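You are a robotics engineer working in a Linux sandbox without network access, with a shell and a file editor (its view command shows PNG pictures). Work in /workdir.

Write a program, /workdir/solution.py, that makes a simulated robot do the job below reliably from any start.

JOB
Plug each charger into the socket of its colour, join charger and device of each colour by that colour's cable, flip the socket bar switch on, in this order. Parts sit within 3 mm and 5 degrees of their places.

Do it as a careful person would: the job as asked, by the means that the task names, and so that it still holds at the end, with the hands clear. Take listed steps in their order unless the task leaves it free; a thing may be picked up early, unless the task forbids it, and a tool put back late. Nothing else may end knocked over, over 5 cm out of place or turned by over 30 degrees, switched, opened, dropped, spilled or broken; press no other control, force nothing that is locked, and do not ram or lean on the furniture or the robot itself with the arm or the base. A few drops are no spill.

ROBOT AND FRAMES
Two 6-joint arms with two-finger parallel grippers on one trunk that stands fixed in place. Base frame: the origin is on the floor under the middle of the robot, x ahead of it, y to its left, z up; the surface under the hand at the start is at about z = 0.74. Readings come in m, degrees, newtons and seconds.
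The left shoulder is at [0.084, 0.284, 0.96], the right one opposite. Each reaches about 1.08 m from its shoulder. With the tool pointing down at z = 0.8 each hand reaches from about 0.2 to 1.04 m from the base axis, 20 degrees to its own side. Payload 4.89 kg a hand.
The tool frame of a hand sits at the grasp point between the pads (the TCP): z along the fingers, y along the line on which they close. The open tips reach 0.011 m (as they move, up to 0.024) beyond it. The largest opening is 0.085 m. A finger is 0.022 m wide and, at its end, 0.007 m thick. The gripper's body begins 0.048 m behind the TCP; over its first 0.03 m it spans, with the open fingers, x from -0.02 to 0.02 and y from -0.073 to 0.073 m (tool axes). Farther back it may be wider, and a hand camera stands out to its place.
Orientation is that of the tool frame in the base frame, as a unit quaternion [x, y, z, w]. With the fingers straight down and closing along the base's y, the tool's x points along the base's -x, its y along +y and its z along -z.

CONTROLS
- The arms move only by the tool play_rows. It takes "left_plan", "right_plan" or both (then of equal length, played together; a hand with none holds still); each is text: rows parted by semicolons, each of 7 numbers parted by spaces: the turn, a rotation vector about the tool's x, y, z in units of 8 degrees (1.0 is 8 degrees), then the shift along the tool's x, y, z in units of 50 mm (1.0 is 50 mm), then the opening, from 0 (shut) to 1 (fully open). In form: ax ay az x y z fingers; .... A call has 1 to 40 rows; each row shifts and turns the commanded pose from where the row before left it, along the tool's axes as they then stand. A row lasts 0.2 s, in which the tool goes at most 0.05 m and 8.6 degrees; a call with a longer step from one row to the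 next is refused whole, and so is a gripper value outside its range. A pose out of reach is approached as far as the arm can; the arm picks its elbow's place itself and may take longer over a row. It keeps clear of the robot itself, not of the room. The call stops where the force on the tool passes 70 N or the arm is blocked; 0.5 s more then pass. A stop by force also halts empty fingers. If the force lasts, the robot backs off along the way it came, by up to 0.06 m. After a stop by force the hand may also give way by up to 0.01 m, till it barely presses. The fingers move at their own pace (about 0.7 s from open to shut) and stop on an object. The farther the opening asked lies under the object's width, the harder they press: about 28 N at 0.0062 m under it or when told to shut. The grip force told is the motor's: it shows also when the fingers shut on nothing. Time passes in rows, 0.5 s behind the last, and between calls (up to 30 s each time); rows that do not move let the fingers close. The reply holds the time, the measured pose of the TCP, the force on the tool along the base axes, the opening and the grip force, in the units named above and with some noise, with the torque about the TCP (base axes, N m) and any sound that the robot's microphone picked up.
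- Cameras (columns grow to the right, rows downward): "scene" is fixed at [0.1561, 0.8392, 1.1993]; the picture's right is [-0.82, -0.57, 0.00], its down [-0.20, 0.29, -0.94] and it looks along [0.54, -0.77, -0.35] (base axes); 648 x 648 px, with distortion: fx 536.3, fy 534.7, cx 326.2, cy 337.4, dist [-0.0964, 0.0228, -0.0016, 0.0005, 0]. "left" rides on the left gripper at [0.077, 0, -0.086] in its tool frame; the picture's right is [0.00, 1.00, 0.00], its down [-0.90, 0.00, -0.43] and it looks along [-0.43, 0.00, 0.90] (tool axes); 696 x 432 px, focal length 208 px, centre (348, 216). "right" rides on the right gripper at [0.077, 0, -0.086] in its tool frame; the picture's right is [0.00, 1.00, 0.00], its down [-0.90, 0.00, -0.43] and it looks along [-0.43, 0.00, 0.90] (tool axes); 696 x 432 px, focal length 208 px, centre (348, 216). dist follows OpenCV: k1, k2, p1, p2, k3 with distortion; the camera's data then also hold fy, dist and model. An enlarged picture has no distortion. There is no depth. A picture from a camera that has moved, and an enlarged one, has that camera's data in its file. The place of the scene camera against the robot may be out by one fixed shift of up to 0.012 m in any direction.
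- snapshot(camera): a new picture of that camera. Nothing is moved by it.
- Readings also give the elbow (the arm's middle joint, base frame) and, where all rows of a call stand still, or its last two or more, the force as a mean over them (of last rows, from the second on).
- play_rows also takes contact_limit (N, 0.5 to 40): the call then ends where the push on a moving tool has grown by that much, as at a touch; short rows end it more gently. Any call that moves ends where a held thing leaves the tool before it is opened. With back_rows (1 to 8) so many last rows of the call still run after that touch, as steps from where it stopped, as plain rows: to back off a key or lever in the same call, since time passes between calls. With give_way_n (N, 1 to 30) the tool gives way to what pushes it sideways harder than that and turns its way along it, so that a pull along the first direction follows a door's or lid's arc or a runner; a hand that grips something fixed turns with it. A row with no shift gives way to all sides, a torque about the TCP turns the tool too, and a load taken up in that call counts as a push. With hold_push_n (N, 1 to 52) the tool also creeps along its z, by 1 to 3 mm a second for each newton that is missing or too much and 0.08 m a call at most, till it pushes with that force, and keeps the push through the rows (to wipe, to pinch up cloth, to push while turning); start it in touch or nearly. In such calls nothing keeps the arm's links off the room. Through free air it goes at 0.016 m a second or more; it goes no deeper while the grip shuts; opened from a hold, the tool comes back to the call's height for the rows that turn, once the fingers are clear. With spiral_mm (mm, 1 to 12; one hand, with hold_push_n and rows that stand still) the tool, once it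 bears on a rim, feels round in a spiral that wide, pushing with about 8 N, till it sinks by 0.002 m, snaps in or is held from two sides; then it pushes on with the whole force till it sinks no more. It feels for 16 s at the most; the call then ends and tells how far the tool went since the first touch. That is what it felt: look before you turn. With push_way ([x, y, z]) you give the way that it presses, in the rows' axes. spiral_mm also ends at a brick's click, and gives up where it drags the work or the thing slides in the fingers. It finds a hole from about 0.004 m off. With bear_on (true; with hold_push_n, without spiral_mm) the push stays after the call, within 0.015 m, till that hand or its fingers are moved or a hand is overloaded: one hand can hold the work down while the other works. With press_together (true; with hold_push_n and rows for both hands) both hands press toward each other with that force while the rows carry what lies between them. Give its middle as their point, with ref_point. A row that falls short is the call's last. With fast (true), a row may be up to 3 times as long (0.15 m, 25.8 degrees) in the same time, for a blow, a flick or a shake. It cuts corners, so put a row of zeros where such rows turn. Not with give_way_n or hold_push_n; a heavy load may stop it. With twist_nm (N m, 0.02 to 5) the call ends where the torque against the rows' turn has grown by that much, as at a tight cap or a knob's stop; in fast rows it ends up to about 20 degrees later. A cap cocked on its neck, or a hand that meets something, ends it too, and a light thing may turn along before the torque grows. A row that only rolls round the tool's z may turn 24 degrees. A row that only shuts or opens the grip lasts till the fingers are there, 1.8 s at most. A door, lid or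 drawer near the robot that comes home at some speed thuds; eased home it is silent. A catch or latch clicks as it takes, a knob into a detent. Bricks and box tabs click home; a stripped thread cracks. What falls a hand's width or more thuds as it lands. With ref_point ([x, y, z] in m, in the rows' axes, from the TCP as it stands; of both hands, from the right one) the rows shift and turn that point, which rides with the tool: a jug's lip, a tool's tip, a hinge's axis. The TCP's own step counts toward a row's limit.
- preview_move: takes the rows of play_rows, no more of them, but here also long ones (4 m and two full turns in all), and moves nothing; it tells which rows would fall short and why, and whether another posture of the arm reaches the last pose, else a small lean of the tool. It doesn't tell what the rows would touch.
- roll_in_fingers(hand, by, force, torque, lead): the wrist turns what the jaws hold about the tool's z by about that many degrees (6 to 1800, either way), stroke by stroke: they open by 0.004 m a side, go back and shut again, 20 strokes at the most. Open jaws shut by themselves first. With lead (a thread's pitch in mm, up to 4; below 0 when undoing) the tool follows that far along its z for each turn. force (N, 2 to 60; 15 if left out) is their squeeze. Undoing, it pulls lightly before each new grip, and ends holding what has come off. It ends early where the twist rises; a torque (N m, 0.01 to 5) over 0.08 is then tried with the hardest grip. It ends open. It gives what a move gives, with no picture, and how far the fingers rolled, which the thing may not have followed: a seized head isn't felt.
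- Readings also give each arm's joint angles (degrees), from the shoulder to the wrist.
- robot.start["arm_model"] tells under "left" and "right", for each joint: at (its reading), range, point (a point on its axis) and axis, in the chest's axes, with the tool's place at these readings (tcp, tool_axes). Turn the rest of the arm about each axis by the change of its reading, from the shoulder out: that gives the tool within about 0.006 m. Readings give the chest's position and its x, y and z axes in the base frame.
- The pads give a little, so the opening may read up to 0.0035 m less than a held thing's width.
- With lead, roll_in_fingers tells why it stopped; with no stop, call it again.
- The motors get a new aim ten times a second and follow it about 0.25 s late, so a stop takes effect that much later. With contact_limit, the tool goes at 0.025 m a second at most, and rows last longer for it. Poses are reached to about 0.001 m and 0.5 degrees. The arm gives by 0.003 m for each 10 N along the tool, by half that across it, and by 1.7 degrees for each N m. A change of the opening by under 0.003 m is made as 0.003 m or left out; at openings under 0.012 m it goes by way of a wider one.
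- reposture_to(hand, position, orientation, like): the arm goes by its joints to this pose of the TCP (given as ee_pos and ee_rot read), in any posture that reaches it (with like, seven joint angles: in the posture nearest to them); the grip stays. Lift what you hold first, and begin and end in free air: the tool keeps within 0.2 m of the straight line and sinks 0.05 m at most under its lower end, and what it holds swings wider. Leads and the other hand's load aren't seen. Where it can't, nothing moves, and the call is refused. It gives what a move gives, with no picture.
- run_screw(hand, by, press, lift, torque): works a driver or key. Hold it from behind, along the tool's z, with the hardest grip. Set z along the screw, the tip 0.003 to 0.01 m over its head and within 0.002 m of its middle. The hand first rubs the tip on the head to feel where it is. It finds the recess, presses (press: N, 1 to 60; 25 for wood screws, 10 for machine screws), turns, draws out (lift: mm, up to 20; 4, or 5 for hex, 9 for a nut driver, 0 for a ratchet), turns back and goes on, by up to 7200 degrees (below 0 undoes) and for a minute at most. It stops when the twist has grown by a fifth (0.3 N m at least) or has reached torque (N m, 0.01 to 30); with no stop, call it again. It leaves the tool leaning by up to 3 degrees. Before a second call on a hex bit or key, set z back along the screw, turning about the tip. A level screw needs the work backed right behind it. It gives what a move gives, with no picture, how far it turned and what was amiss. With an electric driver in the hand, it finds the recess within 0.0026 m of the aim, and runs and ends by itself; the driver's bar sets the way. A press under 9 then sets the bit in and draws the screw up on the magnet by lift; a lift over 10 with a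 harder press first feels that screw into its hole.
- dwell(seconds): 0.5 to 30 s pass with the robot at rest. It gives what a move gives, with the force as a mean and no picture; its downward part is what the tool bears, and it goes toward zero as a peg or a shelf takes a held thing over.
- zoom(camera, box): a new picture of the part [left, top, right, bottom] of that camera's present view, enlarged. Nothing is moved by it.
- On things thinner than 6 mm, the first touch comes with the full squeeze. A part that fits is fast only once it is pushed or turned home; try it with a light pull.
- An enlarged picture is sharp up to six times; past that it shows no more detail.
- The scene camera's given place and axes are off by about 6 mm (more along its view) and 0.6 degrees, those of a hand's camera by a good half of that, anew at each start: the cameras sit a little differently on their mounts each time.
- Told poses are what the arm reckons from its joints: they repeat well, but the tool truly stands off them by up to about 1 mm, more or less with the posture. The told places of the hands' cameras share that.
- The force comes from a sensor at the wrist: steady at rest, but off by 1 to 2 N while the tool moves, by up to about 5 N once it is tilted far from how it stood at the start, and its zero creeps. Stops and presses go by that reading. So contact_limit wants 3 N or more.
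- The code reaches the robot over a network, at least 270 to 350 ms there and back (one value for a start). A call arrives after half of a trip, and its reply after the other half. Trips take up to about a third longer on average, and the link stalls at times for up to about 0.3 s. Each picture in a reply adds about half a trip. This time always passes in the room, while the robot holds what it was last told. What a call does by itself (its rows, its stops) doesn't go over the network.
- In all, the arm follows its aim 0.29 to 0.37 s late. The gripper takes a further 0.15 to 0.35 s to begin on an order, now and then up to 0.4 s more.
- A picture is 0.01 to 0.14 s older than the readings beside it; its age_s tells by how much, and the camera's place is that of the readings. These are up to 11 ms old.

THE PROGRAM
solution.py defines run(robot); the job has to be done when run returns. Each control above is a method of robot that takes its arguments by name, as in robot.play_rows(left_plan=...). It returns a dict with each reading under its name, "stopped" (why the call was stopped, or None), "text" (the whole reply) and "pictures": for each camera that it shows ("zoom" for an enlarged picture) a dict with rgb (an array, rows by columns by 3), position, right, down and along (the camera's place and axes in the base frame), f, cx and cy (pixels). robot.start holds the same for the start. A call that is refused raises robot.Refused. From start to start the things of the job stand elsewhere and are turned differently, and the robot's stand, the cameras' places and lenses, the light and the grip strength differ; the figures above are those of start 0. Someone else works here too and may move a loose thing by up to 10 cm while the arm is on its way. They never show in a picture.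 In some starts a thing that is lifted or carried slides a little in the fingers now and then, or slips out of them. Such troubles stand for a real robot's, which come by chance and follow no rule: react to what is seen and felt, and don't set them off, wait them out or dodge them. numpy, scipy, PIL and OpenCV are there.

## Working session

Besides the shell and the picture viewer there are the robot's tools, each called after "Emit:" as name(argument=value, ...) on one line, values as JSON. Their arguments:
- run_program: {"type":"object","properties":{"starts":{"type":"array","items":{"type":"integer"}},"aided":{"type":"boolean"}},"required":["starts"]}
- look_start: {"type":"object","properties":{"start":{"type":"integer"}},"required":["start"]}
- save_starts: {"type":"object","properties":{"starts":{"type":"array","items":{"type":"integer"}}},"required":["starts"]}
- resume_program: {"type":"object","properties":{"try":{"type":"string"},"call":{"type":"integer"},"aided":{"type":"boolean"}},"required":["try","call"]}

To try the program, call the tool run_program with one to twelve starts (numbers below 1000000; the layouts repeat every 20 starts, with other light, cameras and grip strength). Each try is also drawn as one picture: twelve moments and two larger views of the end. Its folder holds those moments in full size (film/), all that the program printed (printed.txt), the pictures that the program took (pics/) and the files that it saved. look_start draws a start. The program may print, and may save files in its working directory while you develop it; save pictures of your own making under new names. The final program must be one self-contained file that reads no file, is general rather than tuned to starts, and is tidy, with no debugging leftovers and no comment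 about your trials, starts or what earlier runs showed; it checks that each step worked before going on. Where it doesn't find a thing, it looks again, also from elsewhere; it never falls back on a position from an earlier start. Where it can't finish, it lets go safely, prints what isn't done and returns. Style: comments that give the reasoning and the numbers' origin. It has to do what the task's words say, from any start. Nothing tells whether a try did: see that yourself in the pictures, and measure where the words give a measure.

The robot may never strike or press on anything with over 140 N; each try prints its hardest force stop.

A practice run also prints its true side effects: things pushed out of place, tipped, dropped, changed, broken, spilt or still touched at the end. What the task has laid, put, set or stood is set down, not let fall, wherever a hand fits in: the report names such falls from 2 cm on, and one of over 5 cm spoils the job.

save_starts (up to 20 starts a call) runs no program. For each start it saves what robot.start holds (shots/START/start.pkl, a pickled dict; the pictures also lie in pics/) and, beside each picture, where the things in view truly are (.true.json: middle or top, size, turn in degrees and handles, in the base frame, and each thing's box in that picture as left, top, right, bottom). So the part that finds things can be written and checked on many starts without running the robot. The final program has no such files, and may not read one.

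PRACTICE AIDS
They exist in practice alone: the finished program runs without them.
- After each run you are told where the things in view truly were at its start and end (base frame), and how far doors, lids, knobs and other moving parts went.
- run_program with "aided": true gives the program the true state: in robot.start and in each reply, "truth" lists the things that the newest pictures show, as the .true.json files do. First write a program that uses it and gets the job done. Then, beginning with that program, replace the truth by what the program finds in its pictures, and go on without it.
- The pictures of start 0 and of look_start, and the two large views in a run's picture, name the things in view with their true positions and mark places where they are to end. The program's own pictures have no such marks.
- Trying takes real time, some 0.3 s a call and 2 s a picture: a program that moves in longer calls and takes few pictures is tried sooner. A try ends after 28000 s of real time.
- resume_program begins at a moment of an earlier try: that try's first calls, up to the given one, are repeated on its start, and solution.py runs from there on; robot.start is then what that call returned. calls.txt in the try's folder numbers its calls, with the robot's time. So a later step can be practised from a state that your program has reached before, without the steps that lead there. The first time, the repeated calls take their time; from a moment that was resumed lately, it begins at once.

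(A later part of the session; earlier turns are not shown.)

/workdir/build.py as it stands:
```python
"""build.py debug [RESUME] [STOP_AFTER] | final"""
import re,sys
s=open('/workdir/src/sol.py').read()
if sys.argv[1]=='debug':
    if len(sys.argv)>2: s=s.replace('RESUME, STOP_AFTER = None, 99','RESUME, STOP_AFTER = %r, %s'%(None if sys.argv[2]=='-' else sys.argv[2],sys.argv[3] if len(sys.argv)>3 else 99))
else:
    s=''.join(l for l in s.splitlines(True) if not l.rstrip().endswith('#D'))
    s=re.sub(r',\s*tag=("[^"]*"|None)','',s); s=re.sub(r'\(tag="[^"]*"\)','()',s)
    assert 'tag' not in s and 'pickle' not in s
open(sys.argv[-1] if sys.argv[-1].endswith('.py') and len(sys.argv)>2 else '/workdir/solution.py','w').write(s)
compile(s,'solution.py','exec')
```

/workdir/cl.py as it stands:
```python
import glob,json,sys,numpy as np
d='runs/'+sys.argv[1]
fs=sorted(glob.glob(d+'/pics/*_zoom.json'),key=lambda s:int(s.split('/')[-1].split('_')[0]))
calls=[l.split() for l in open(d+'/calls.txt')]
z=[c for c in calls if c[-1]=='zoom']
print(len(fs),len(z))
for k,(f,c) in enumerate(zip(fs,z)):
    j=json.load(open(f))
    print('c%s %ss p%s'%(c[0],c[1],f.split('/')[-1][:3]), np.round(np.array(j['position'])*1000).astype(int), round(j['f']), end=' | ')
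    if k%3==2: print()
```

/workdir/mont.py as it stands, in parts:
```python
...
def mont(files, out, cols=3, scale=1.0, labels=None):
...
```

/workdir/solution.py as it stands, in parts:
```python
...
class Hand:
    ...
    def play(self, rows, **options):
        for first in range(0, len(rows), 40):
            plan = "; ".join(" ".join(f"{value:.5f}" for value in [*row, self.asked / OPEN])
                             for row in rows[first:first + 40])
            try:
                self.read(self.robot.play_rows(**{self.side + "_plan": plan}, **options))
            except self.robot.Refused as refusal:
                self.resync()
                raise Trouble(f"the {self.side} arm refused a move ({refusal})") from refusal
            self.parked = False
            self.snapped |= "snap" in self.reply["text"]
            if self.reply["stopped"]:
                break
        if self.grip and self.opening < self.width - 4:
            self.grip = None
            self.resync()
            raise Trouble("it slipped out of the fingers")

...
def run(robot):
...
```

```bash
cd /workdir && diff runs/051_start7016/calls.txt runs/055_start7016/calls.txt | head -5; diff runs/051_start7016/calls.txt runs/054_start7016/calls.txt | head -3; diff runs/051_start7016/calls.txt runs/053_start7016/calls.txt | head -3; python3 cl.py 051_start7016 | sed -n 26,32p; cat runs/055_start7016/printed.txt | cut -c1-220 | head -50
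```

```text
250,287c250,287
< 250 534.4 s play_rows
< 251 534.7 s zoom
< 252 537.4 s play_rows
< 253 537.7 s zoom
250,412c250,292
< 250 534.4 s play_rows
< 251 534.7 s zoom
250,412c250,287
< 250 534.4 s play_rows
< 251 534.7 s zoom
c257 544.8s p299 [497  67 920] 1248 | c263 558.0s p305 [618 261 896] 1248 | c266 561.9s p308 [646 260 885] 1231 | 
c271 570.1s p313 [647 261 885] 1248 | c280 588.0s p323 [624 382 911] 1248 | c282 590.1s p325 [624 442 912] 1248 | 
c284 594.6s p327 [640  65 925] 1021 | c286 596.9s p329 [580  67 919] 1248 | c292 609.9s p336 [620 412 897] 1248 | 
c295 613.6s p339 [647 410 888] 1231 | c304 630.9s p348 [623 305 911] 1248 | c306 632.9s p350 [623 366 911] 1248 | 
c308 637.8s p353 [ 556 -306  925] 1021 | c310 640.2s p355 [ 496 -292  924] 1248 | c319 660.7s p364 [619 336 897] 1248 | 
c322 664.5s p367 [646 338 888] 1248 | c327 672.7s p373 [648 337 887] 1248 | c337 694.0s p383 [ 576 -258  908] 1248 | 
c339 696.0s p385 [ 578 -198  909] 1248 | c341 700.8s p387 [ 684 -306  926] 956 | c343 703.4s p389 [ 623 -303  920] 1248 | 
   mount [ 0.1 -1.6 -5.7  1.4  4.6 -6.4] [-1.9 -0.5 -0.8] [125  63  32  49  43  55  59]
CHARGER [-0.   0.5 -2.6 -0.5  3.3 -0.9] 0.8839285714285714 [('green charger', [0.794, 0.26, 0.78], 94, [0.764, 0.796]), ('green cable', [0.566, -0.066, 0.753], None, None), ('green wide plug', [0.53, 0.144, 0.748], 90, [
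===== green wide plug 0 left t 547.2
   fit 7 port [757.7 260.3 777.1  -0.    0.    0.2] 1.00
   fit 9 lying [529.3 142.4 748.1  90.    1.3  -1.6] 0.81
   fit 9 slanted [529.4 142.2 748.5  90.    1.3  -7.5] 0.87
   hold Hold(ends=False, ahead=0) True [529.4 142.2 748.5  90.    1.3  -7.5]
   l t 566.4 [529.4 139.2 767.8] [89.7 -0.   0.2] F [ 1.2 -0.6 -0.2] o 22.7 {'contact_limit': 5} ["stopped in row 9 (left hand): the force on the tool changed by as much as was asked; the commanded pose now lies on the r
   floor at -0.21834455748637538
   closed 15.9 [529.3 138.9 768.9] [90.2  0.2 -0.3]
   carry [529.4 142.2 701.  260.4] 790.5
   believed [700.3 261.3 790.6   0.4   0.3  -0.1]
   fit 10 held [699.4 261.4 790.6   0.9   1.   -0.1] 0.89
   held [-0.9  0.1  0.   0.5  0.7  0. ] 0.89
   believed [726.7 260.8 777.1  -0.    0.2  -0. ]
   fit 11 held [726.8 260.9 777.1  -0.2   0.1  -0. ] 0.90
   held [ 0.1  0.1  0.  -0.1 -0.   0. ] 0.90
   fit 11 slot [757.7 260.5 777.1  -0.    0.    0. ] 0.98
   l t 581.5 [732.6 260.7 797.5] [-0.3 -0.3 -0.3] F [ 0.7 -0.5 -1.9] o 15.9 {'contact_limit': 4} ["stopped in row 6 (left hand): the force on the tool changed by as much as was asked; the commanded pose now lies on the r
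   tip t [-1.   0.3  0.1] -1 False [-0.2  0.1 -0. ]
   l t 583.5 [732.7 260.7 797.7] [-0.3 -0.8 -0.2] F [-8.4 -0.8  0.4] o 15.9 {'hold_push_n': 9} []
   tip l [-1.1  0.3  0.1] 8 False [-0.2 -0.3  0.1]
   believed [728.6 260.6 777.1  -0.2   0.3  -0.1]
   fit 12 held [729.2 260.4 777.1   0.6   0.2  -0.1] 0.92
   held [ 0.6 -0.2  0.   0.8 -0.1  0. ] 0.92
   fit 12 slot [757.7 260.3 777.1  -0.    0.    0. ] 0.95
   face at -0.5
   l t 589.9 [734.5 260.6 798.4] [-0.8 -0.1 -0.5] F [ 1.8 -0.6 -1.4] o 15.9 {'contact_limit': 4} ["stopped in row 8 (left hand): the force on the tool changed by as much as was asked; the commanded pose now lies on the r
   tip t [2.  0.2 0.5] -2 False [ 0.2  0.3 -0.1]
   l t 591.9 [736.7 260.7 798.6] [-0.8 -0.5 -0.5] F [-8.6 -0.6  2.8] o 15.9 {'hold_push_n': 9} []
   tip l [4.1 0.3 0.5] 9 False [ 0.2 -0.1 -0.1]
   l t 595.1 [744.8 260.1 797.2] [-0.7 -1.8 -0.2] F [-25.8   1.    2. ] o 15.9 {'hold_push_n': 28} ['heard: snap']
   tip p [11.7 -0.1 -1.5] 26 True [ 0.3 -1.4  0.1]
   straighten wide plug [-0.  -0.1 -1.5] [ 0.   0.6 -5.8] [ 0.   0.5 -4.8] [-25.8   1.    2. ]
   straightened [ 0.   0.5 -2.6] [-3.2  0.2 -4.1]
PORTOFF [ 0.1  0.7 -4.3]
CHARGER [ 0.3  0.2 -0.4 -0.1  0.7 -0.7] 0.7299703264094956 [('green charger', [0.795, 0.26, 0.781], 91, [0.767, 0.796]), ('green cable', [0.605, 0.072, 0.76], None, None), ('green wide plug', [0.748, 0.26, 0.78], 92, [0.
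```

```bash
cd /workdir && python3 build.py debug && python3 tmp/harness.py 051_start7016 green "[560., 140, 748, 90, 0, 0]" && sed -i 's/self.snapped |= "snap" in self.reply\["text"\]/self.snapped |= False/' solution.py && grep -c "snapped |= False" solution.py
```

```text
1
```

Emit:
resume_program(try="051_start7016", call=249)

```text
start 7016: the program ran to its end; ended at 609 s after 43 calls; force stops 0; side effects: none; picture: runs/057_start7016/film.png
truly, at the start (base frame, m): red charger middle [0.671, 0.347, 0.775], turned -172.0 degrees; green charger middle [0.682, 0.268, 0.775], turned -172.0 degrees; yellow charger middle [0.577, 0.333, 0.775], turned -172.0 degrees; purple charger middle [0.588, 0.254, 0.775], turned -172.0 degrees; red cable middle [0.634, -0.02, 0.746]; red wide plug middle [0.614, 0.144, 0.748], turned 91.0 degrees; red small plug middle [0.654, 0.143, 0.748], turned 88.0 degrees; green cable middle [0.55, -0.02, 0.746]; green wide plug middle [0.53, 0.144, 0.748], turned 91.0 degrees; green small plug middle [0.57, 0.143, 0.748], turned 87.0 degrees; yellow cable middle [0.634, -0.39, 0.746]; yellow wide plug middle [0.614, -0.226, 0.748], turned 91.0 degrees; yellow small plug middle [0.654, -0.227, 0.748], turned 89.0 degrees; purple cable middle [0.55, -0.39, 0.746]; purple wide plug middle [0.53, -0.226, 0.748], turned 91.0 degrees; purple small plug middle [0.57, -0.227, 0.748], turned 89.0 degrees
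truly, at the end (base frame, m): red charger middle [0.795, 0.412, 0.782], turned -17.0 degrees; green charger middle [0.795, 0.26, 0.782], turned 0.0 degrees; yellow charger middle [0.795, 0.184, 0.782], turned -86.0 degrees; purple charger middle [0.795, 0.336, 0.782], turned -63.0 degrees; red cable middle [0.622, -0.025, 0.751]; red wide plug middle [0.614, 0.144, 0.748], turned 94.0 degrees; red small plug middle [0.706, 0.059, 0.775], turned 22.0 degrees; green cable middle [0.605, 0.073, 0.76]; green wide plug middle [0.748, 0.26, 0.781], turned -5.0 degrees; green small plug middle [0.703, -0.13, 0.775], turned 32.0 degrees; yellow cable middle [0.637, -0.389, 0.746]; yellow wide plug middle [0.621, -0.225, 0.748], turned -133.0 degrees; yellow small plug middle [0.654, -0.227, 0.748], turned 90.0 degrees; purple cable middle [0.587, -0.232, 0.754]; purple wide plug middle [0.529, -0.221, 0.748], turned 56.0 degrees; purple small plug middle [0.705, -0.036, 0.785], turned 0.0 degrees
1 -1.6 -5.7  1.4  4.6 -6.4] [-1.9 -0.5 -0.8] [125  63  32  49  43  55  59]
CHARGER [ 0.   0.5 -2.5 -0.5  3.4 -0.9] 0.8746268656716418 []
===== green wide plug 0 left t 546.8
   fit 7 port [757.8 260.3 777.5  -0.    0.    0.1] 0.78
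   fit 9 lying [529.4 142.2 748.5  90.1   1.3   0.1] 0.80
   fit 9 slanted [529.4 142.2 748.5  90.1   1.3   0. ] 0.80
   hold Hold(ends=False, ahead=0) True [529.4 142.2 748.5  90.1   1.3   0.1]
   l t 566.2 [529.  139.6 768.1] [89.8 -0.   0. ] F [ 1.6 -0.7 -0.1] o 22.7 {'contact_limit': 5} ["stopped in row 9 (left hand): the force on the tool changed by as much as was asked; the commanded pose now lies on the row's line, as far along as the tool got"]
   floor at 0.14096731151528274
   closed 15.9 [529.  139.5 768.8] [90.3 -0.   0. ]
   carry [529.  142.2 701.1 260.3] 790.5
   believed [701.  260.3 790.2   0.1   0.   -0.1]
   fit 10 held [700.8 260.6 790.2   0.5   0.5  -0.1] 0.91
   held [-0.2  0.3  0.   0.4  0.5  0. ] 0.91
   believed [726.8 260.4 777.4   0.1  -0.2   0.1]
   fit 11 held [726.6 259.9 777.4   0.9  -0.    0.1] 0.90
   held [-0.2 -0.5  0.   0.8  0.2  0. ] 0.90
   fit 11 slot [757.4 260.4 777.5  -0.    0.    0. ] 0.97
   l t 581.4 [733.5 260.5 798.3] [-0.9 -0.6  0.1] F [ 1.1 -1.6  0. ] o 15.9 {'contact_limit': 4} ["stopped in row 5 (left hand): the force on the tool changed by as much as was asked; the commanded pose now lies on the row's line, as far along as the tool got"]
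   tip t [-0.1  0.   0.5] -1 False [0.  0.1 0.1]
   l t 583.4 [736.9 260.3 798.6] [-0.9 -0.9  0.2] F [-6.6 -0.2  2.3] o 15.9 {'hold_push_n': 9} []
   tip l [ 3.2 -0.1  0.7] 7 False [ 0.  -0.2  0.2]
   l t 586.6 [745.4 260.  797. ] [-0.8 -2.1  0.2] F [-24.9   0.1   3.4] o 15.9 {'hold_push_n': 28} ['heard: snap']
   tip p [11.3 -0.4 -1.4] 25 False [ 0.1 -1.4  0.2]
   l t 589.1 [746.8 260.2 796.3] [-0.7 -2.5  0.2] F [-36.3   1.9   4.8] o 15.9 {'hold_push_n': 36.4} []
   tip p [12.5 -0.1 -2.3] 36 False [ 0.3 -1.8  0.2]
   l t 592.6 [745.5 260.6 797.3] [-0.9 -0.5  0.1] F [ 7.8 -2.2 -2.4] o 15.9 {'hold_push_n': 6} []
   tip pull [12.   0.1 -0.4] -8 False [0.  0.2 0.1]
   l t 595.8 [746.4 260.3 796.3] [-0.8 -2.2  0.2] F [-27.8   0.5   3.7] o 15.9 {'hold_push_n': 28} []
   tip again [12.2 -0.1 -2.2] 28 False [ 0.1 -1.5  0.2]
   straighten wide plug [-0.  -0.1 -2.2] [ 0.   0.7 -6.1] [ 0.   0.6 -5.1] [-27.8   0.5   3.7]
   straightened [ 0.   0.5 -2.9] [-2.4 -0.7 -5.3]
PORTOFF [-0.2  0.8 -3.9]
CHARGER [ 0.7  0.3 -0.5 -0.2  0.4  0. ] 0.7261904761904762 []
```

```bash
cd /workdir && python3 build.py final && cp solution.py src/final_058.py && diff src/final_056.py solution.py; awk 'length>100' solution.py | head; grep -c "#D" solution.py
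```

```text
1305c1305,1313
<             return depth() > max(met + 0.8, home / 5)
---
>             # A wide plug binds 2 mm into its port, and the light push may add next to nothing.
>             return depth() > (1.5 if kind is WIDE else max(met + 0.8, home / 5))
> 
>         def holds():
>             """Try it with a light pull; a hard one would draw a plug's charger out with it."""
>             deep = depth()
>             hand.go((hand.place, hand.axes), free=False)
>             hand.press(-way, 6, 1.0)
>             return depth() > deep - 3
1327c1335
<                 if not entered() and (turn > 0 or kind is CHARGER):
---
>                 if feels := not entered() and (turn > 0 or kind is CHARGER):
1329,1330c1337,1339
<                 # A device gives a mm or two in its bay, so there only the full push tells.
<                 if entered() or kind is SMALL:
---
>                 # A device gives a mm or two in its bay, so there only the full push tells. It also
>                 # sets a charger firm again that the feeling round may have loosened.
>                 if entered() or kind is SMALL or (kind is WIDE and feels):
1336,1337c1345,1350
<             stood = hand.place, hand.axes
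<             if hand.snapped:
---
>             stood, fast = (hand.place, hand.axes), hand.snapped
>             # Where sound and depth disagree, the snap was the charger's or the plug's went unheard.
>             if kind is WIDE and fast != (depth() > home - 3) and (fast := holds()):
>                 hand.press(way, kind.push, 2.2)
>                 stood = hand.place, hand.axes
>             if fast:
1346c1359,1360
<             hand.go(stood, (hand.place - way * (max(depth(), 0) + 3), hand.axes), before(9), step=5)
---
>             hand.go(*((hand.place - way * out, hand.axes) for out in (0, max(depth(), 0) + 3)),
>                     before(9), step=5)
1426d1439
<             self.other(hand).park()
1427a1441,1443
>             if not things:
>                 continue
>             self.other(hand).park()
1490a1507,1508
>                 if thing[1] is WIDE and self.failures[thing] == 3:    # its charger may be out
>                     self.inspect()
0
```

Emit:
run_program(starts=[8007,8011,9007,9011,9001,9004,9006,9009,9012,9014,9015,9017])

```text
start 8007: the program ran to its end; ended at 818 s after 400 calls; force stops 0; side effects: none; picture: runs/058_start8007/film.png
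truly, at the start (base frame, m): red charger middle [0.708, 0.341, 0.775], turned 167.0 degrees; green charger middle [0.69, 0.263, 0.775], turned 167.0 degrees; yellow charger middle [0.615, 0.362, 0.775], turned 167.0 degrees; purple charger middle [0.597, 0.284, 0.775], turned 167.0 degrees; red cable middle [0.634, -0.02, 0.746]; red wide plug middle [0.614, 0.144, 0.748], turned 91.0 degrees; red small plug middle [0.654, 0.143, 0.748], turned 88.0 degrees; green cable middle [0.55, -0.02, 0.746]; green wide plug middle [0.53, 0.144, 0.748], turned 91.0 degrees; green small plug middle [0.57, 0.143, 0.748], turned 87.0 degrees; yellow cable middle [0.634, -0.39, 0.746]; yellow wide plug middle [0.614, -0.226, 0.748], turned 91.0 degrees; yellow small plug middle [0.654, -0.227, 0.748], turned 89.0 degrees; purple cable middle [0.55, -0.39, 0.746]; purple wide plug middle [0.53, -0.226, 0.748], turned 91.0 degrees; purple small plug middle [0.57, -0.227, 0.748], turned 89.0 degrees
truly, at the end (base frame, m): red charger middle [0.795, 0.412, 0.782], turned 80.0 degrees; green charger middle [0.795, 0.26, 0.781], turned -14.0 degrees; yellow charger middle [0.795, 0.184, 0.782], turned 1.0 degrees; purple charger middle [0.795, 0.336, 0.781], turned -1.0 degrees; red cable middle [0.591, 0.255, 0.762]; red wide plug middle [0.748, 0.412, 0.781], turned -58.0 degrees; red small plug middle [0.689, 0.056, 0.775], turned 0.0 degrees; green cable middle [0.602, 0.083, 0.761]; green wide plug middle [0.748, 0.26, 0.781], turned -16.0 degrees; green small plug middle [0.692, -0.133, 0.775], turned 73.0 degrees; yellow cable middle [0.601, -0.036, 0.768]; yellow wide plug middle [0.748, 0.183, 0.781], turned -88.0 degrees; yellow small plug middle [0.692, -0.227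, 0.782], turned 0.0 degrees; purple cable middle [0.588, 0.14, 0.764]; purple wide plug middle [0.748, 0.336, 0.78], turned 0.0 degrees; purple small plug middle [0.691, -0.04, 0.785], turned 3.0 degrees

start 8011: the program ran to its end; ended at 856 s after 420 calls; force stops 0; side effects: none; picture: runs/058_start8011/film.png
truly, at the start (base frame, m): red charger middle [0.729, 0.357, 0.775], turned 175.0 degrees; green charger middle [0.721, 0.277, 0.775], turned 175.0 degrees; yellow charger middle [0.634, 0.365, 0.775], turned 175.0 degrees; purple charger middle [0.627, 0.286, 0.775], turned 175.0 degrees; red cable middle [0.684, -0.02, 0.746]; red wide plug middle [0.664, 0.144, 0.748], turned 91.0 degrees; red small plug middle [0.704, 0.143, 0.748], turned 88.0 degrees; green cable middle [0.6, -0.02, 0.746]; green wide plug middle [0.58, 0.144, 0.748], turned 91.0 degrees; green small plug middle [0.62, 0.143, 0.748], turned 87.0 degrees; yellow cable middle [0.684, -0.39, 0.746]; yellow wide plug middle [0.664, -0.226, 0.748], turned 91.0 degrees; yellow small plug middle [0.704, -0.227, 0.748], turned 89.0 degrees; purple cable middle [0.6, -0.39, 0.746]; purple wide plug middle [0.58, -0.226, 0.748], turned 91.0 degrees; purple small plug middle [0.62, -0.227, 0.748], turned 89.0 degrees
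truly, at the end (base frame, m): red charger middle [0.845, 0.412, 0.782], turned 69.0 degrees; green charger middle [0.845, 0.26, 0.782], turned 62.0 degrees; yellow charger middle [0.845, 0.184, 0.782], turned 0.0 degrees; purple charger middle [0.845, 0.336, 0.781], turned -43.0 degrees; red cable middle [0.643, 0.252, 0.764]; red wide plug middle [0.798, 0.412, 0.781], turned -38.0 degrees; red small plug middle [0.745, 0.057, 0.775], turned 37.0 degrees; green cable middle [0.655, 0.086, 0.761]; green wide plug middle [0.798, 0.26, 0.781], turned -48.0 degrees; green small plug middle [0.746, -0.132, 0.775], turned 71.0 degrees; yellow cable middle [0.651, -0.035, 0.766]; yellow wide plug middle [0.798, 0.184, 0.781], turned -23.0 degrees; yellow small plug middle [0.745, -0.226, 0.782], turned -30.0 degrees; purple cable middle [0.64, 0.143, 0.764]; purple wide plug middle [0.798, 0.336, 0.781], turned -44.0 degrees; purple small plug middle [0.747, -0.038, 0.785], turned 11.0 degrees

start 9007: the program ran to its end; ended at 847 s after 408 calls; force stops 0; side effects: none; picture: runs/058_start9007/film.png
truly, at the start (base frame, m): red charger middle [0.708, 0.341, 0.775], turned 167.0 degrees; green charger middle [0.69, 0.263, 0.775], turned 167.0 degrees; yellow charger middle [0.615, 0.362, 0.775], turned 167.0 degrees; purple charger middle [0.597, 0.284, 0.775], turned 167.0 degrees; red cable middle [0.634, -0.02, 0.746]; red wide plug middle [0.614, 0.144, 0.748], turned 91.0 degrees; red small plug middle [0.654, 0.143, 0.748], turned 88.0 degrees; green cable middle [0.55, -0.02, 0.746]; green wide plug middle [0.53, 0.144, 0.748], turned 91.0 degrees; green small plug middle [0.57, 0.143, 0.748], turned 87.0 degrees; yellow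 cable middle [0.634, -0.39, 0.746]; yellow wide plug middle [0.614, -0.226, 0.748], turned 91.0 degrees; yellow small plug middle [0.654, -0.227, 0.748], turned 89.0 degrees; purple cable middle [0.55, -0.39, 0.746]; purple wide plug middle [0.53, -0.226, 0.748], turned 91.0 degrees; purple small plug middle [0.57, -0.227, 0.748], turned 89.0 degrees
truly, at the end (base frame, m): red charger middle [0.795, 0.412, 0.782], turned -73.0 degrees; green charger middle [0.795, 0.26, 0.781], turned -41.0 degrees; yellow charger middle [0.795, 0.184, 0.781], turned 22.0 degrees; purple charger middle [0.795, 0.336, 0.781], turned 0.0 degrees; red cable middle [0.591, 0.256, 0.762]; red wide plug middle [0.748, 0.412, 0.781], turned -26.0 degrees; red small plug middle [0.688, 0.056, 0.775], turned 9.0 degrees; green cable middle [0.603, 0.084, 0.76]; green wide plug middle [0.748, 0.26, 0.78], turned -15.0 degrees; green small plug middle [0.692, -0.132, 0.775], turned 62.0 degrees; yellow cable middle [0.6, -0.035, 0.767]; yellow wide plug middle [0.748, 0.184, 0.781], turned -18.0 degrees; yellow small plug middle [0.691, -0.226, 0.782], turned 0.0 degrees; purple cable middle [0.588, 0.14, 0.764]; purple wide plug middle [0.748, 0.336, 0.781], turned -16.0 degrees; purple small plug middle [0.691, -0.039, 0.785], turned 19.0 degrees

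start 9011: the program ran to its end; ended at 808 s after 397 calls; force stops 0; side effects: none; picture: runs/058_start9011/film.png
truly, at the start (base frame, m): red charger middle [0.729, 0.357, 0.775], turned 175.0 degrees; green charger middle [0.721, 0.277, 0.775], turned 175.0 degrees; yellow charger middle [0.634, 0.365, 0.775], turned 175.0 degrees; purple charger middle [0.627, 0.286, 0.775], turned 175.0 degrees; red cable middle [0.684, -0.02, 0.746]; red wide plug middle [0.664, 0.144, 0.748], turned 91.0 degrees; red small plug middle [0.704, 0.143, 0.748], turned 88.0 degrees; green cable middle [0.6, -0.02, 0.746]; green wide plug middle [0.58, 0.144, 0.748], turned 91.0 degrees; green small plug middle [0.62, 0.143, 0.748], turned 87.0 degrees; yellow cable middle [0.684, -0.39, 0.746]; yellow wide plug middle [0.664, -0.226, 0.748], turned 91.0 degrees; yellow small plug middle [0.704, -0.227, 0.748], turned 89.0 degrees; purple cable middle [0.6, -0.39, 0.746]; purple wide plug middle [0.58, -0.226, 0.748], turned 91.0 degrees; purple small plug middle [0.62, -0.227, 0.748], turned 89.0 degrees
truly, at the end (base frame, m): red charger middle [0.845, 0.412, 0.781], turned -3.0 degrees; green charger middle [0.845, 0.26, 0.781], turned -6.0 degrees; yellow charger middle [0.845, 0.184, 0.782], turned 73.0 degrees; purple charger middle [0.845, 0.336, 0.782], turned 29.0 degrees; red cable middle [0.641, 0.251, 0.764]; red wide plug middle [0.798, 0.412, 0.781], turned -9.0 degrees; red small plug middle [0.742, 0.056, 0.775], turned 2.0 degrees; green cable middle [0.653, 0.086, 0.761]; green wide plug middle [0.798, 0.26, 0.781], turned 47.0 degrees; green small plug middle [0.744, -0.132, 0.776], turned 147.0 degrees; yellow cable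 middle [0.651, -0.036, 0.766]; yellow wide plug middle [0.798, 0.184, 0.781], turned 44.0 degrees; yellow small plug middle [0.744, -0.226, 0.782], turned 0.0 degrees; purple cable middle [0.639, 0.143, 0.764]; purple wide plug middle [0.798, 0.336, 0.781], turned 91.0 degrees; purple small plug middle [0.744, -0.038, 0.785], turned 52.0 degrees

start 9001: the program ran to its end; ended at 809 s after 406 calls; force stops 0; side effects: none; picture: runs/058_start9001/film.png
truly, at the start (base frame, m): red charger middle [0.669, 0.333, 0.775], turned 171.0 degrees; green charger middle [0.657, 0.254, 0.775], turned 171.0 degrees; yellow charger middle [0.575, 0.348, 0.775], turned 171.0 degrees; purple charger middle [0.563, 0.269, 0.775], turned 171.0 degrees; red cable middle [0.634, -0.02, 0.746]; red wide plug middle [0.614, 0.144, 0.748], turned 91.0 degrees; red small plug middle [0.654, 0.143, 0.748], turned 88.0 degrees; green cable middle [0.55, -0.02, 0.746]; green wide plug middle [0.53, 0.144, 0.748], turned 91.0 degrees; green small plug middle [0.57, 0.143, 0.748], turned 87.0 degrees; yellow cable middle [0.634, -0.39, 0.746]; yellow wide plug middle [0.614, -0.226, 0.748], turned 91.0 degrees; yellow small plug middle [0.654, -0.227, 0.748], turned 89.0 degrees; purple cable middle [0.55, -0.39, 0.746]; purple wide plug middle [0.53, -0.226, 0.748], turned 91.0 degrees; purple small plug middle [0.57, -0.227, 0.748], turned 89.0 degrees
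truly, at the end (base frame, m): red charger middle [0.795, 0.412, 0.781], turned -41.0 degrees; green charger middle [0.795, 0.26, 0.781], turned 0.0 degrees; yellow charger middle [0.795, 0.184, 0.781], turned 0.0 degrees; purple charger middle [0.795, 0.336, 0.781], turned 14.0 degrees; red cable middle [0.613, 0.236, 0.764]; red wide plug middle [0.748, 0.412, 0.781], turned -23.0 degrees; red small plug middle [0.704, 0.057, 0.775], turned -11.0 degrees; green cable middle [0.617, 0.104, 0.766]; green wide plug middle [0.748, 0.26, 0.781], turned -33.0 degrees; green small plug middle [0.7, -0.133, 0.775], turned 48.0 degrees; yellow cable middle [0.601, -0.034, 0.764]; yellow wide plug middle [0.748, 0.184, 0.78], turned -8.0 degrees; yellow small plug middle [0.696, -0.227, 0.782], turned 49.0 degrees; purple cable middle [0.591, 0.148, 0.765]; purple wide plug middle [0.748, 0.336, 0.781], turned 10.0 degrees; purple small plug middle [0.703, -0.038, 0.785], turned 46.0 degrees

start 9004: the program ran to its end; ended at 853 s after 403 calls; force stops 0; side effects: none; picture: runs/058_start9004/film.png
truly, at the start (base frame, m): red charger middle [0.693, 0.362, 0.775], turned -172.0 degrees; green charger middle [0.704, 0.283, 0.775], turned -172.0 degrees; yellow charger middle [0.599, 0.35, 0.775], turned -172.0 degrees; purple charger middle [0.61, 0.27, 0.775], turned -172.0 degrees; red cable middle [0.634, -0.02, 0.746]; red wide plug middle [0.614, 0.144, 0.748], turned 91.0 degrees; red small plug middle [0.654, 0.143, 0.748], turned 88.0 degrees; green cable middle [0.55, -0.02, 0.746]; green wide plug middle [0.53, 0.144, 0.748], turned 91.0 degrees; green small plug middle [0.57, 0.143, 0.748], turned 87.0 degrees; yellow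 cable middle [0.634, -0.39, 0.746]; yellow wide plug middle [0.614, -0.226, 0.748], turned 91.0 degrees; yellow small plug middle [0.654, -0.227, 0.748], turned 89.0 degrees; purple cable middle [0.55, -0.39, 0.746]; purple wide plug middle [0.53, -0.226, 0.748], turned 91.0 degrees; purple small plug middle [0.57, -0.227, 0.748], turned 89.0 degrees
truly, at the end (base frame, m): red charger middle [0.795, 0.412, 0.782], turned -29.0 degrees; green charger middle [0.795, 0.26, 0.781], turned -26.0 degrees; yellow charger middle [0.795, 0.184, 0.781], turned 36.0 degrees; purple charger middle [0.795, 0.336, 0.781], turned -11.0 degrees; red cable middle [0.61, 0.231, 0.764]; red wide plug middle [0.748, 0.412, 0.781], turned -77.0 degrees; red small plug middle [0.709, 0.063, 0.775], turned 39.0 degrees; green cable middle [0.609, 0.103, 0.765]; green wide plug middle [0.748, 0.26, 0.781], turned -64.0 degrees; green small plug middle [0.703, -0.124, 0.775], turned 7.0 degrees; yellow cable middle [0.601, -0.032, 0.763]; yellow wide plug middle [0.748, 0.184, 0.781], turned 4.0 degrees; yellow small plug middle [0.699, -0.219, 0.782], turned 57.0 degrees; purple cable middle [0.591, 0.149, 0.765]; purple wide plug middle [0.748, 0.336, 0.781], turned -35.0 degrees; purple small plug middle [0.707, -0.031, 0.785], turned 31.0 degrees

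start 9006: the program ran to its end; ended at 855 s after 406 calls; force stops 0; side effects: none; picture: runs/058_start9006/film.png
truly, at the start (base frame, m): red charger middle [0.671, 0.353, 0.775], turned 180.0 degrees; green charger middle [0.671, 0.273, 0.775], turned 180.0 degrees; yellow charger middle [0.576, 0.354, 0.775], turned 180.0 degrees; purple charger middle [0.576, 0.274, 0.775], turned 180.0 degrees; red cable middle [0.634, -0.02, 0.746]; red wide plug middle [0.614, 0.144, 0.748], turned 91.0 degrees; red small plug middle [0.654, 0.143, 0.748], turned 88.0 degrees; green cable middle [0.55, -0.02, 0.746]; green wide plug middle [0.53, 0.144, 0.748], turned 91.0 degrees; green small plug middle [0.57, 0.143, 0.748], turned 87.0 degrees; yellow cable middle [0.634, -0.39, 0.746]; yellow wide plug middle [0.614, -0.226, 0.748], turned 91.0 degrees; yellow small plug middle [0.654, -0.227, 0.748], turned 89.0 degrees; purple cable middle [0.55, -0.39, 0.746]; purple wide plug middle [0.53, -0.226, 0.748], turned 91.0 degrees; purple small plug middle [0.57, -0.227, 0.748], turned 89.0 degrees
truly, at the end (base frame, m): red charger middle [0.795, 0.412, 0.782], turned -60.0 degrees; green charger middle [0.795, 0.26, 0.782], turned -53.0 degrees; yellow charger middle [0.795, 0.184, 0.781], turned -39.0 degrees; purple charger middle [0.795, 0.336, 0.782], turned -74.0 degrees; red cable middle [0.59, 0.251, 0.764]; red wide plug middle [0.748, 0.412, 0.781], turned -41.0 degrees; red small plug middle [0.688, 0.055, 0.775], turned 0.0 degrees; green cable middle [0.603, 0.085, 0.762]; green wide plug middle [0.748, 0.26, 0.781], turned -37.0 degrees; green small plug middle [0.692, -0.134, 0.775], turned 10.0 degrees; yellow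 cable middle [0.601, -0.035, 0.766]; yellow wide plug middle [0.748, 0.184, 0.78], turned -15.0 degrees; yellow small plug middle [0.694, -0.228, 0.782], turned 26.0 degrees; purple cable middle [0.587, 0.143, 0.764]; purple wide plug middle [0.748, 0.336, 0.781], turned -45.0 degrees; purple small plug middle [0.692, -0.04, 0.785], turned 14.0 degrees

start 9009: the program ran to its end; ended at 927 s after 445 calls; force stops 0; side effects: none; picture: runs/058_start9009/film.png
truly, at the start (base frame, m): red charger middle [0.737, 0.348, 0.775], turned 176.0 degrees; green charger middle [0.732, 0.269, 0.775], turned 176.0 degrees; yellow charger middle [0.642, 0.354, 0.775], turned 176.0 degrees; purple charger middle [0.637, 0.275, 0.775], turned 176.0 degrees; red cable middle [0.684, -0.02, 0.746]; red wide plug middle [0.664, 0.144, 0.748], turned 91.0 degrees; red small plug middle [0.704, 0.143, 0.748], turned 88.0 degrees; green cable middle [0.6, -0.02, 0.746]; green wide plug middle [0.58, 0.144, 0.748], turned 91.0 degrees; green small plug middle [0.62, 0.143, 0.748], turned 87.0 degrees; yellow cable middle [0.684, -0.39, 0.746]; yellow wide plug middle [0.664, -0.226, 0.748], turned 91.0 degrees; yellow small plug middle [0.704, -0.227, 0.748], turned 89.0 degrees; purple cable middle [0.6, -0.39, 0.746]; purple wide plug middle [0.58, -0.226, 0.748], turned 91.0 degrees; purple small plug middle [0.62, -0.227, 0.748], turned 89.0 degrees
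truly, at the end (base frame, m): red charger middle [0.845, 0.412, 0.782], turned -75.0 degrees; green charger middle [0.845, 0.26, 0.781], turned 14.0 degrees; yellow charger middle [0.845, 0.184, 0.781], turned 19.0 degrees; purple charger middle [0.845, 0.336, 0.782], turned -179.0 degrees; red cable middle [0.656, 0.249, 0.763]; red wide plug middle [0.798, 0.412, 0.781], turned -68.0 degrees; red small plug middle [0.738, 0.057, 0.775], turned -67.0 degrees; green cable middle [0.659, 0.073, 0.761]; green wide plug middle [0.798, 0.26, 0.781], turned 5.0 degrees; green small plug middle [0.741, -0.132, 0.775], turned 86.0 degrees; yellow cable middle [0.649, -0.037, 0.766]; yellow wide plug middle [0.798, 0.184, 0.781], turned 32.0 degrees; yellow small plug middle [0.74, -0.227, 0.782], turned 52.0 degrees; purple cable middle [0.67, 0.138, 0.766]; purple wide plug middle [0.798, 0.336, 0.782], turned -163.0 degrees; purple small plug middle [0.74, -0.039, 0.785], turned -22.0 degrees
A go at the green wide plug failed: a finger met something beside the green wide plug.

start 9012: the program ran to its end; ended at 832 s after 406 calls; force stops 0; side effects: none; picture: runs/058_start9012/film.png
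truly, at the start (base frame, m): red charger middle [0.776, 0.308, 0.775], turned 174.0 degrees; green charger middle [0.768, 0.229, 0.775], turned 174.0 degrees; yellow charger middle [0.682, 0.318, 0.775], turned 174.0 degrees; purple charger middle [0.673, 0.239, 0.775], turned 174.0 degrees; red cable middle [0.684, -0.07, 0.746]; red wide plug middle [0.664, 0.094, 0.748], turned 91.0 degrees; red small plug middle [0.704, 0.093, 0.748], turned 88.0 degrees; green cable middle [0.6, -0.07, 0.746]; green wide plug middle [0.58, 0.094, 0.748], turned 91.0 degrees; green small plug middle [0.62, 0.093, 0.748], turned 87.0 degrees; yellow cable middle [0.677, -0.446, 0.746]; yellow wide plug middle [0.665, -0.281, 0.748], turned 88.0 degrees; yellow small plug middle [0.705, -0.284, 0.748], turned 86.0 degrees; purple cable middle [0.593, -0.442, 0.746]; purple wide plug middle [0.581, -0.277, 0.748], turned 88.0 degrees; purple small plug middle [0.621, -0.28, 0.748], turned 86.0 degrees
truly, at the end (base frame, m): red charger middle [0.845, 0.362, 0.781], turned -9.0 degrees; green charger middle [0.845, 0.21, 0.782], turned 78.0 degrees; yellow charger middle [0.845, 0.134, 0.781], turned 41.0 degrees; purple charger middle [0.845, 0.286, 0.781], turned 2.0 degrees; red cable middle [0.659, 0.18, 0.763]; red wide plug middle [0.798, 0.362, 0.781], turned -11.0 degrees; red small plug middle [0.751, 0.002, 0.775], turned 19.0 degrees; green cable middle [0.667, 0.05, 0.766]; green wide plug middle [0.798, 0.21, 0.781], turned 37.0 degrees; green small plug middle [0.749, -0.187, 0.775], turned 52.0 degrees; yellow cable middle [0.652, -0.085, 0.766]; yellow wide plug middle [0.798, 0.134, 0.781], turned -6.0 degrees; yellow small plug middle [0.746, -0.28,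 0.782], turned 18.0 degrees; purple cable middle [0.641, 0.094, 0.765]; purple wide plug middle [0.798, 0.286, 0.78], turned -9.0 degrees; purple small plug middle [0.751, -0.092, 0.785], turned -1.0 degrees

start 9014: the program ran to its end; ended at 890 s after 444 calls; force stops 0; side effects: none; picture: runs/058_start9014/film.png
truly, at the start (base frame, m): red charger middle [0.776, 0.351, 0.775], turned 171.0 degrees; green charger middle [0.764, 0.272, 0.775], turned 171.0 degrees; yellow charger middle [0.682, 0.366, 0.775], turned 171.0 degrees; purple charger middle [0.67, 0.286, 0.775], turned 171.0 degrees; red cable middle [0.734, -0.02, 0.746]; red wide plug middle [0.714, 0.144, 0.748], turned 91.0 degrees; red small plug middle [0.754, 0.143, 0.748], turned 88.0 degrees; green cable middle [0.65, -0.02, 0.746]; green wide plug middle [0.63, 0.144, 0.748], turned 91.0 degrees; green small plug middle [0.67, 0.143, 0.748], turned 87.0 degrees; yellow cable middle [0.734, -0.39, 0.746]; yellow wide plug middle [0.714, -0.226, 0.748], turned 91.0 degrees; yellow small plug middle [0.754, -0.227, 0.748], turned 89.0 degrees; purple cable middle [0.65, -0.39, 0.746]; purple wide plug middle [0.63, -0.226, 0.748], turned 91.0 degrees; purple small plug middle [0.67, -0.227, 0.748], turned 89.0 degrees
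truly, at the end (base frame, m): red charger middle [0.895, 0.412, 0.782], turned -74.0 degrees; green charger middle [0.895, 0.26, 0.781], turned -36.0 degrees; yellow charger middle [0.895, 0.184, 0.782], turned -56.0 degrees; purple charger middle [0.895, 0.336, 0.781], turned -4.0 degrees; red cable middle [0.691, 0.256, 0.764]; red wide plug middle [0.848, 0.413, 0.781], turned -50.0 degrees; red small plug middle [0.792, 0.058, 0.775], turned 29.0 degrees; green cable middle [0.703, 0.088, 0.761]; green wide plug middle [0.848, 0.26, 0.781], turned -8.0 degrees; green small plug middle [0.792, -0.131, 0.775], turned 11.0 degrees; yellow cable middle [0.698, -0.032, 0.766]; yellow wide plug middle [0.848, 0.184, 0.782], turned -23.0 degrees; yellow small plug middle [0.79, -0.225, 0.782], turned 9.0 degrees; purple cable middle [0.688, 0.143, 0.764]; purple wide plug middle [0.848, 0.336, 0.781], turned -14.0 degrees; purple small plug middle [0.792, -0.037, 0.785], turned 33.0 degrees
A go at the purple charger failed: it slipped out of the fingers.

start 9015: the program ran to its end; ended at 803 s after 401 calls; force stops 0; side effects: none; picture: runs/058_start9015/film.png
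truly, at the start (base frame, m): red charger middle [0.662, 0.325, 0.775], turned 180.0 degrees; green charger middle [0.662, 0.245, 0.775], turned 180.0 degrees; yellow charger middle [0.567, 0.326, 0.775], turned 180.0 degrees; purple charger middle [0.567, 0.246, 0.775], turned 180.0 degrees; red cable middle [0.584, -0.02, 0.746]; red wide plug middle [0.564, 0.144, 0.748], turned 91.0 degrees; red small plug middle [0.604, 0.143, 0.748], turned 88.0 degrees; green cable middle [0.5, -0.02, 0.746]; green wide plug middle [0.48, 0.144, 0.748], turned 91.0 degrees; green small plug middle [0.52, 0.143, 0.748], turned 87.0 degrees; yellow cable middle [0.584, -0.39, 0.746]; yellow wide plug middle [0.564, -0.226, 0.748], turned 91.0 degrees; yellow small plug middle [0.604, -0.227, 0.748], turned 89.0 degrees; purple cable middle [0.5, -0.39, 0.746]; purple wide plug middle [0.48, -0.226, 0.748], turned 91.0 degrees; purple small plug middle [0.52, -0.227, 0.748], turned 89.0 degrees
truly, at the end (base frame, m): red charger middle [0.744, 0.412, 0.781], turned -33.0 degrees; green charger middle [0.745, 0.26, 0.782], turned 82.0 degrees; yellow charger middle [0.745, 0.184, 0.781], turned 0.0 degrees; purple charger middle [0.745, 0.336, 0.781], turned 11.0 degrees; red cable middle [0.567, 0.229, 0.763]; red wide plug middle [0.698, 0.413, 0.78], turned -47.0 degrees; red small plug middle [0.66, 0.058, 0.775], turned 0.0 degrees; green cable middle [0.561, 0.094, 0.763]; green wide plug middle [0.698, 0.26, 0.782], turned 58.0 degrees; green small plug middle [0.658, -0.131, 0.775], turned 74.0 degrees; yellow cable middle [0.553, -0.025, 0.762]; yellow wide plug middle [0.698, 0.184, 0.781], turned 31.0 degrees; yellow small plug middle [0.656, -0.226, 0.782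], turned -20.0 degrees; purple cable middle [0.547, 0.134, 0.764]; purple wide plug middle [0.698, 0.336, 0.781], turned -74.0 degrees; purple small plug middle [0.659, -0.037, 0.784], turned 0.0 degrees

start 9017: the program ran to its end; ended at 869 s after 407 calls; force stops 0; side effects: none; picture: runs/058_start9017/film.png
truly, at the start (base frame, m): red charger middle [0.718, 0.359, 0.775], turned 170.0 degrees; green charger middle [0.705, 0.28, 0.775], turned 170.0 degrees; yellow charger middle [0.624, 0.375, 0.775], turned 170.0 degrees; purple charger middle [0.611, 0.296, 0.775], turned 170.0 degrees; red cable middle [0.634, -0.02, 0.746]; red wide plug middle [0.614, 0.144, 0.748], turned 91.0 degrees; red small plug middle [0.654, 0.143, 0.748], turned 88.0 degrees; green cable middle [0.55, -0.02, 0.746]; green wide plug middle [0.53, 0.144, 0.748], turned 91.0 degrees; green small plug middle [0.57, 0.143, 0.748], turned 87.0 degrees; yellow cable middle [0.634, -0.39, 0.746]; yellow wide plug middle [0.614, -0.226, 0.748], turned 91.0 degrees; yellow small plug middle [0.654, -0.227, 0.748], turned 89.0 degrees; purple cable middle [0.55, -0.39, 0.746]; purple wide plug middle [0.53, -0.226, 0.748], turned 91.0 degrees; purple small plug middle [0.57, -0.227, 0.748], turned 89.0 degrees
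truly, at the end (base frame, m): red charger middle [0.795, 0.412, 0.781], turned -1.0 degrees; green charger middle [0.795, 0.26, 0.781], turned -1.0 degrees; yellow charger middle [0.795, 0.184, 0.782], turned 57.0 degrees; purple charger middle [0.795, 0.336, 0.781], turned -3.0 degrees; red cable middle [0.59, 0.254, 0.761]; red wide plug middle [0.748, 0.412, 0.779], turned -4.0 degrees; red small plug middle [0.689, 0.057, 0.775], turned 0.0 degrees; green cable middle [0.603, 0.084, 0.76]; green wide plug middle [0.748, 0.26, 0.78], turned -6.0 degrees; green small plug middle [0.693, -0.134, 0.775], turned 76.0 degrees; yellow cable middle [0.599, -0.033, 0.766]; yellow wide plug middle [0.748, 0.183, 0.782], turned 10.0 degrees; yellow small plug middle [0.692, -0.227, 0.782], turned -2.0 degrees; purple cable middle [0.588, 0.141, 0.763]; purple wide plug middle [0.748, 0.336, 0.78], turned -9.0 degrees; purple small plug middle [0.692, -0.04, 0.785], turned 11.0 degrees
```

```bash
cd /workdir && md5sum solution.py src/final_058.py runs/058_start9017/solution.py && for r in runs/058_*; do echo "$r: $(cat $r/printed.txt | tr '\n' '|')"; done; cat mont.py; python3 - <<'E'
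import glob,subprocess
ins=[];dev=[];sw=[]
for r in sorted(glob.glob('/workdir/runs/058_*')):
    z=sorted(glob.glob(r+'/pics/*_zoom.png'),key=lambda s:int(s.split('/')[-1].split('_')[0]))
    dev.append(z[-6]); ins.append(z[-5]); sw+= [z[-3],z[-1]]
for n,c,s,f in (('ins',3,0.9,ins),('dev',3,0.9,dev),('sw',6,0.45,sw)):
    print(subprocess.run(['python3','/workdir/mont.py','/workdir/tmp/058_%s.png'%n,str(c),str(s),*f],capture_output=True,text=True))
E
```

```text
78717bd8ff39ff6b1156d470d00a4dab  solution.py
78717bd8ff39ff6b1156d470d00a4dab  src/final_058.py
78717bd8ff39ff6b1156d470d00a4dab  runs/058_start9017/solution.py
runs/058_start8007: 
runs/058_start8011: 
runs/058_start9001: 
runs/058_start9004: 
runs/058_start9006: 
runs/058_start9007: 
runs/058_start9009: A go at the green wide plug failed: a finger met something beside the green wide plug.|
runs/058_start9011: 
runs/058_start9012: 
runs/058_start9014: A go at the purple charger failed: it slipped out of the fingers.|
runs/058_start9015: 
runs/058_start9017: 
import sys, cv2, numpy as np
def mont(files, out, cols=3, scale=1.0, labels=None):
    ims=[cv2.imread(f) if isinstance(f,str) else f for f in files]
    ims=[cv2.resize(i,None,fx=scale,fy=scale,interpolation=cv2.INTER_AREA if scale<1 else cv2.INTER_CUBIC) for i in ims]
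    h=max(i.shape[0] for i in ims); w=max(i.shape[1] for i in ims)
    rows=(len(ims)+cols-1)//cols
    M=np.zeros((rows*h,cols*w,3),np.uint8)
    for k,i in enumerate(ims):
        r,c=divmod(k,cols); M[r*h:r*h+i.shape[0],c*w:c*w+i.shape[1]]=i
        t=labels[k] if labels else (files[k][-28:] if isinstance(files[k],str) else str(k))
        cv2.putText(M,t,(c*w+4,r*h+14),0,0.45,(0,255,255),1)
    cv2.imwrite(out,M)
if __name__=='__main__':
    mont(sys.argv[4:],sys.argv[1],int(sys.argv[2]),float(sys.argv[3]))
CompletedProcess(args=['python3', '/workdir/mont.py', '/workdir/tmp/058_ins.png', '3', '0.9', '/workdir/runs/058_start8007/pics/438_zoom.png', '/workdir/runs/058_start8011/pics/459_zoom.png', '/workdir/runs/058_start9001/pics/445_zoom.png', '/workdir/runs/058_start9004/pics/443_zoom.png', '/workdir/runs/058_start9006/pics/446_zoom.png', '/workdir/runs/058_start9007/pics/446_zoom.png', '/workdir/runs/058_start9009/pics/486_zoom.png', '/workdir/runs/058_start9011/pics/436_zoom.png', '/workdir/runs/058_start9012/pics/444_zoom.png', '/workdir/runs/058_start9014/pics/485_zoom.png', '/workdir/runs/058_start9015/pics/439_zoom.png', '/workdir/runs/058_start9017/pics/446_zoom.png'], returncode=0, stdout='', stderr='')
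CompletedProcess(args=['python3', '/workdir/mont.py', '/workdir/tmp/058_dev.png', '3', '0.9', '/workdir/runs/058_start8007/pics/434_zoom.png', '/workdir/runs/058_start8011/pics/456_zoom.png', '/workdir/runs/058_start9001/pics/442_zoom.png', '/workdir/runs/058_start9004/pics/440_zoom.png', '/workdir/runs/058_start9006/pics/442_zoom.png', '/workdir/runs/058_start9007/pics/443_zoom.png', '/workdir/runs/058_start9009/pics/483_zoom.png', '/workdir/runs/058_start9011/pics/433_zoom.png', '/workdir/runs/058_start9012/pics/441_zoom.png', '/workdir/runs/058_start9014/pics/482_zoom.png', '/workdir/runs/058_start9015/pics/436_zoom.png', '/workdir/runs/058_start9017/pics/442_zoom.png'], returncode=0, stdout='', stderr='')
CompletedProcess(args=['python3', '/workdir/mont.py', '/workdir/tmp/058_sw.png', '6', '0.45', '/workdir/runs/058_start8007/pics/442_zoom.png', '/workdir/runs/058_start8007/pics/449_zoom.png', '/workdir/runs/058_start8011/pics/463_zoom.png', '/workdir/runs/058_start8011/pics/470_zoom.png', '/workdir/runs/058_start9001/pics/449_zoom.png', '/workdir/runs/058_start9001/pics/457_zoom.png', '/workdir/runs/058_start9004/pics/447_zoom.png', '/workdir/runs/058_start9004/pics/455_zoom.png', '/workdir/runs/058_start9006/pics/450_zoom.png', '/workdir/runs/058_start9006/pics/457_zoom.png', '/workdir/runs/058_start9007/pics/450_zoom.png', '/workdir/runs/058_start9007/pics/457_zoom.png', '/workdir/runs/058_start9009/pics/490_zoom.png', '/workdir/runs/058_start9009/pics/497_zoom.png', '/workdir/runs/058_start9011/pics/440_zoom.png', '/workdir/runs/058_start9011/pics/447_zoom.png', '/workdir/runs/058_start9012/pics/448_zoom.png', '/workdir/runs/058_start9012/pics/456_zoom.png', '/workdir/runs/058_start9014/pics/490_zoom.png', '/workdir/runs/058_start9014/pics/497_zoom.png', '/workdir/runs/058_start9015/pics/443_zoom.png',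 '/workdir/runs/058_start9015/pics/450_zoom.png', '/workdir/runs/058_start9017/pics/450_zoom.png', '/workdir/runs/058_start9017/pics/457_zoom.png'], returncode=0, stdout='', stderr='')
```

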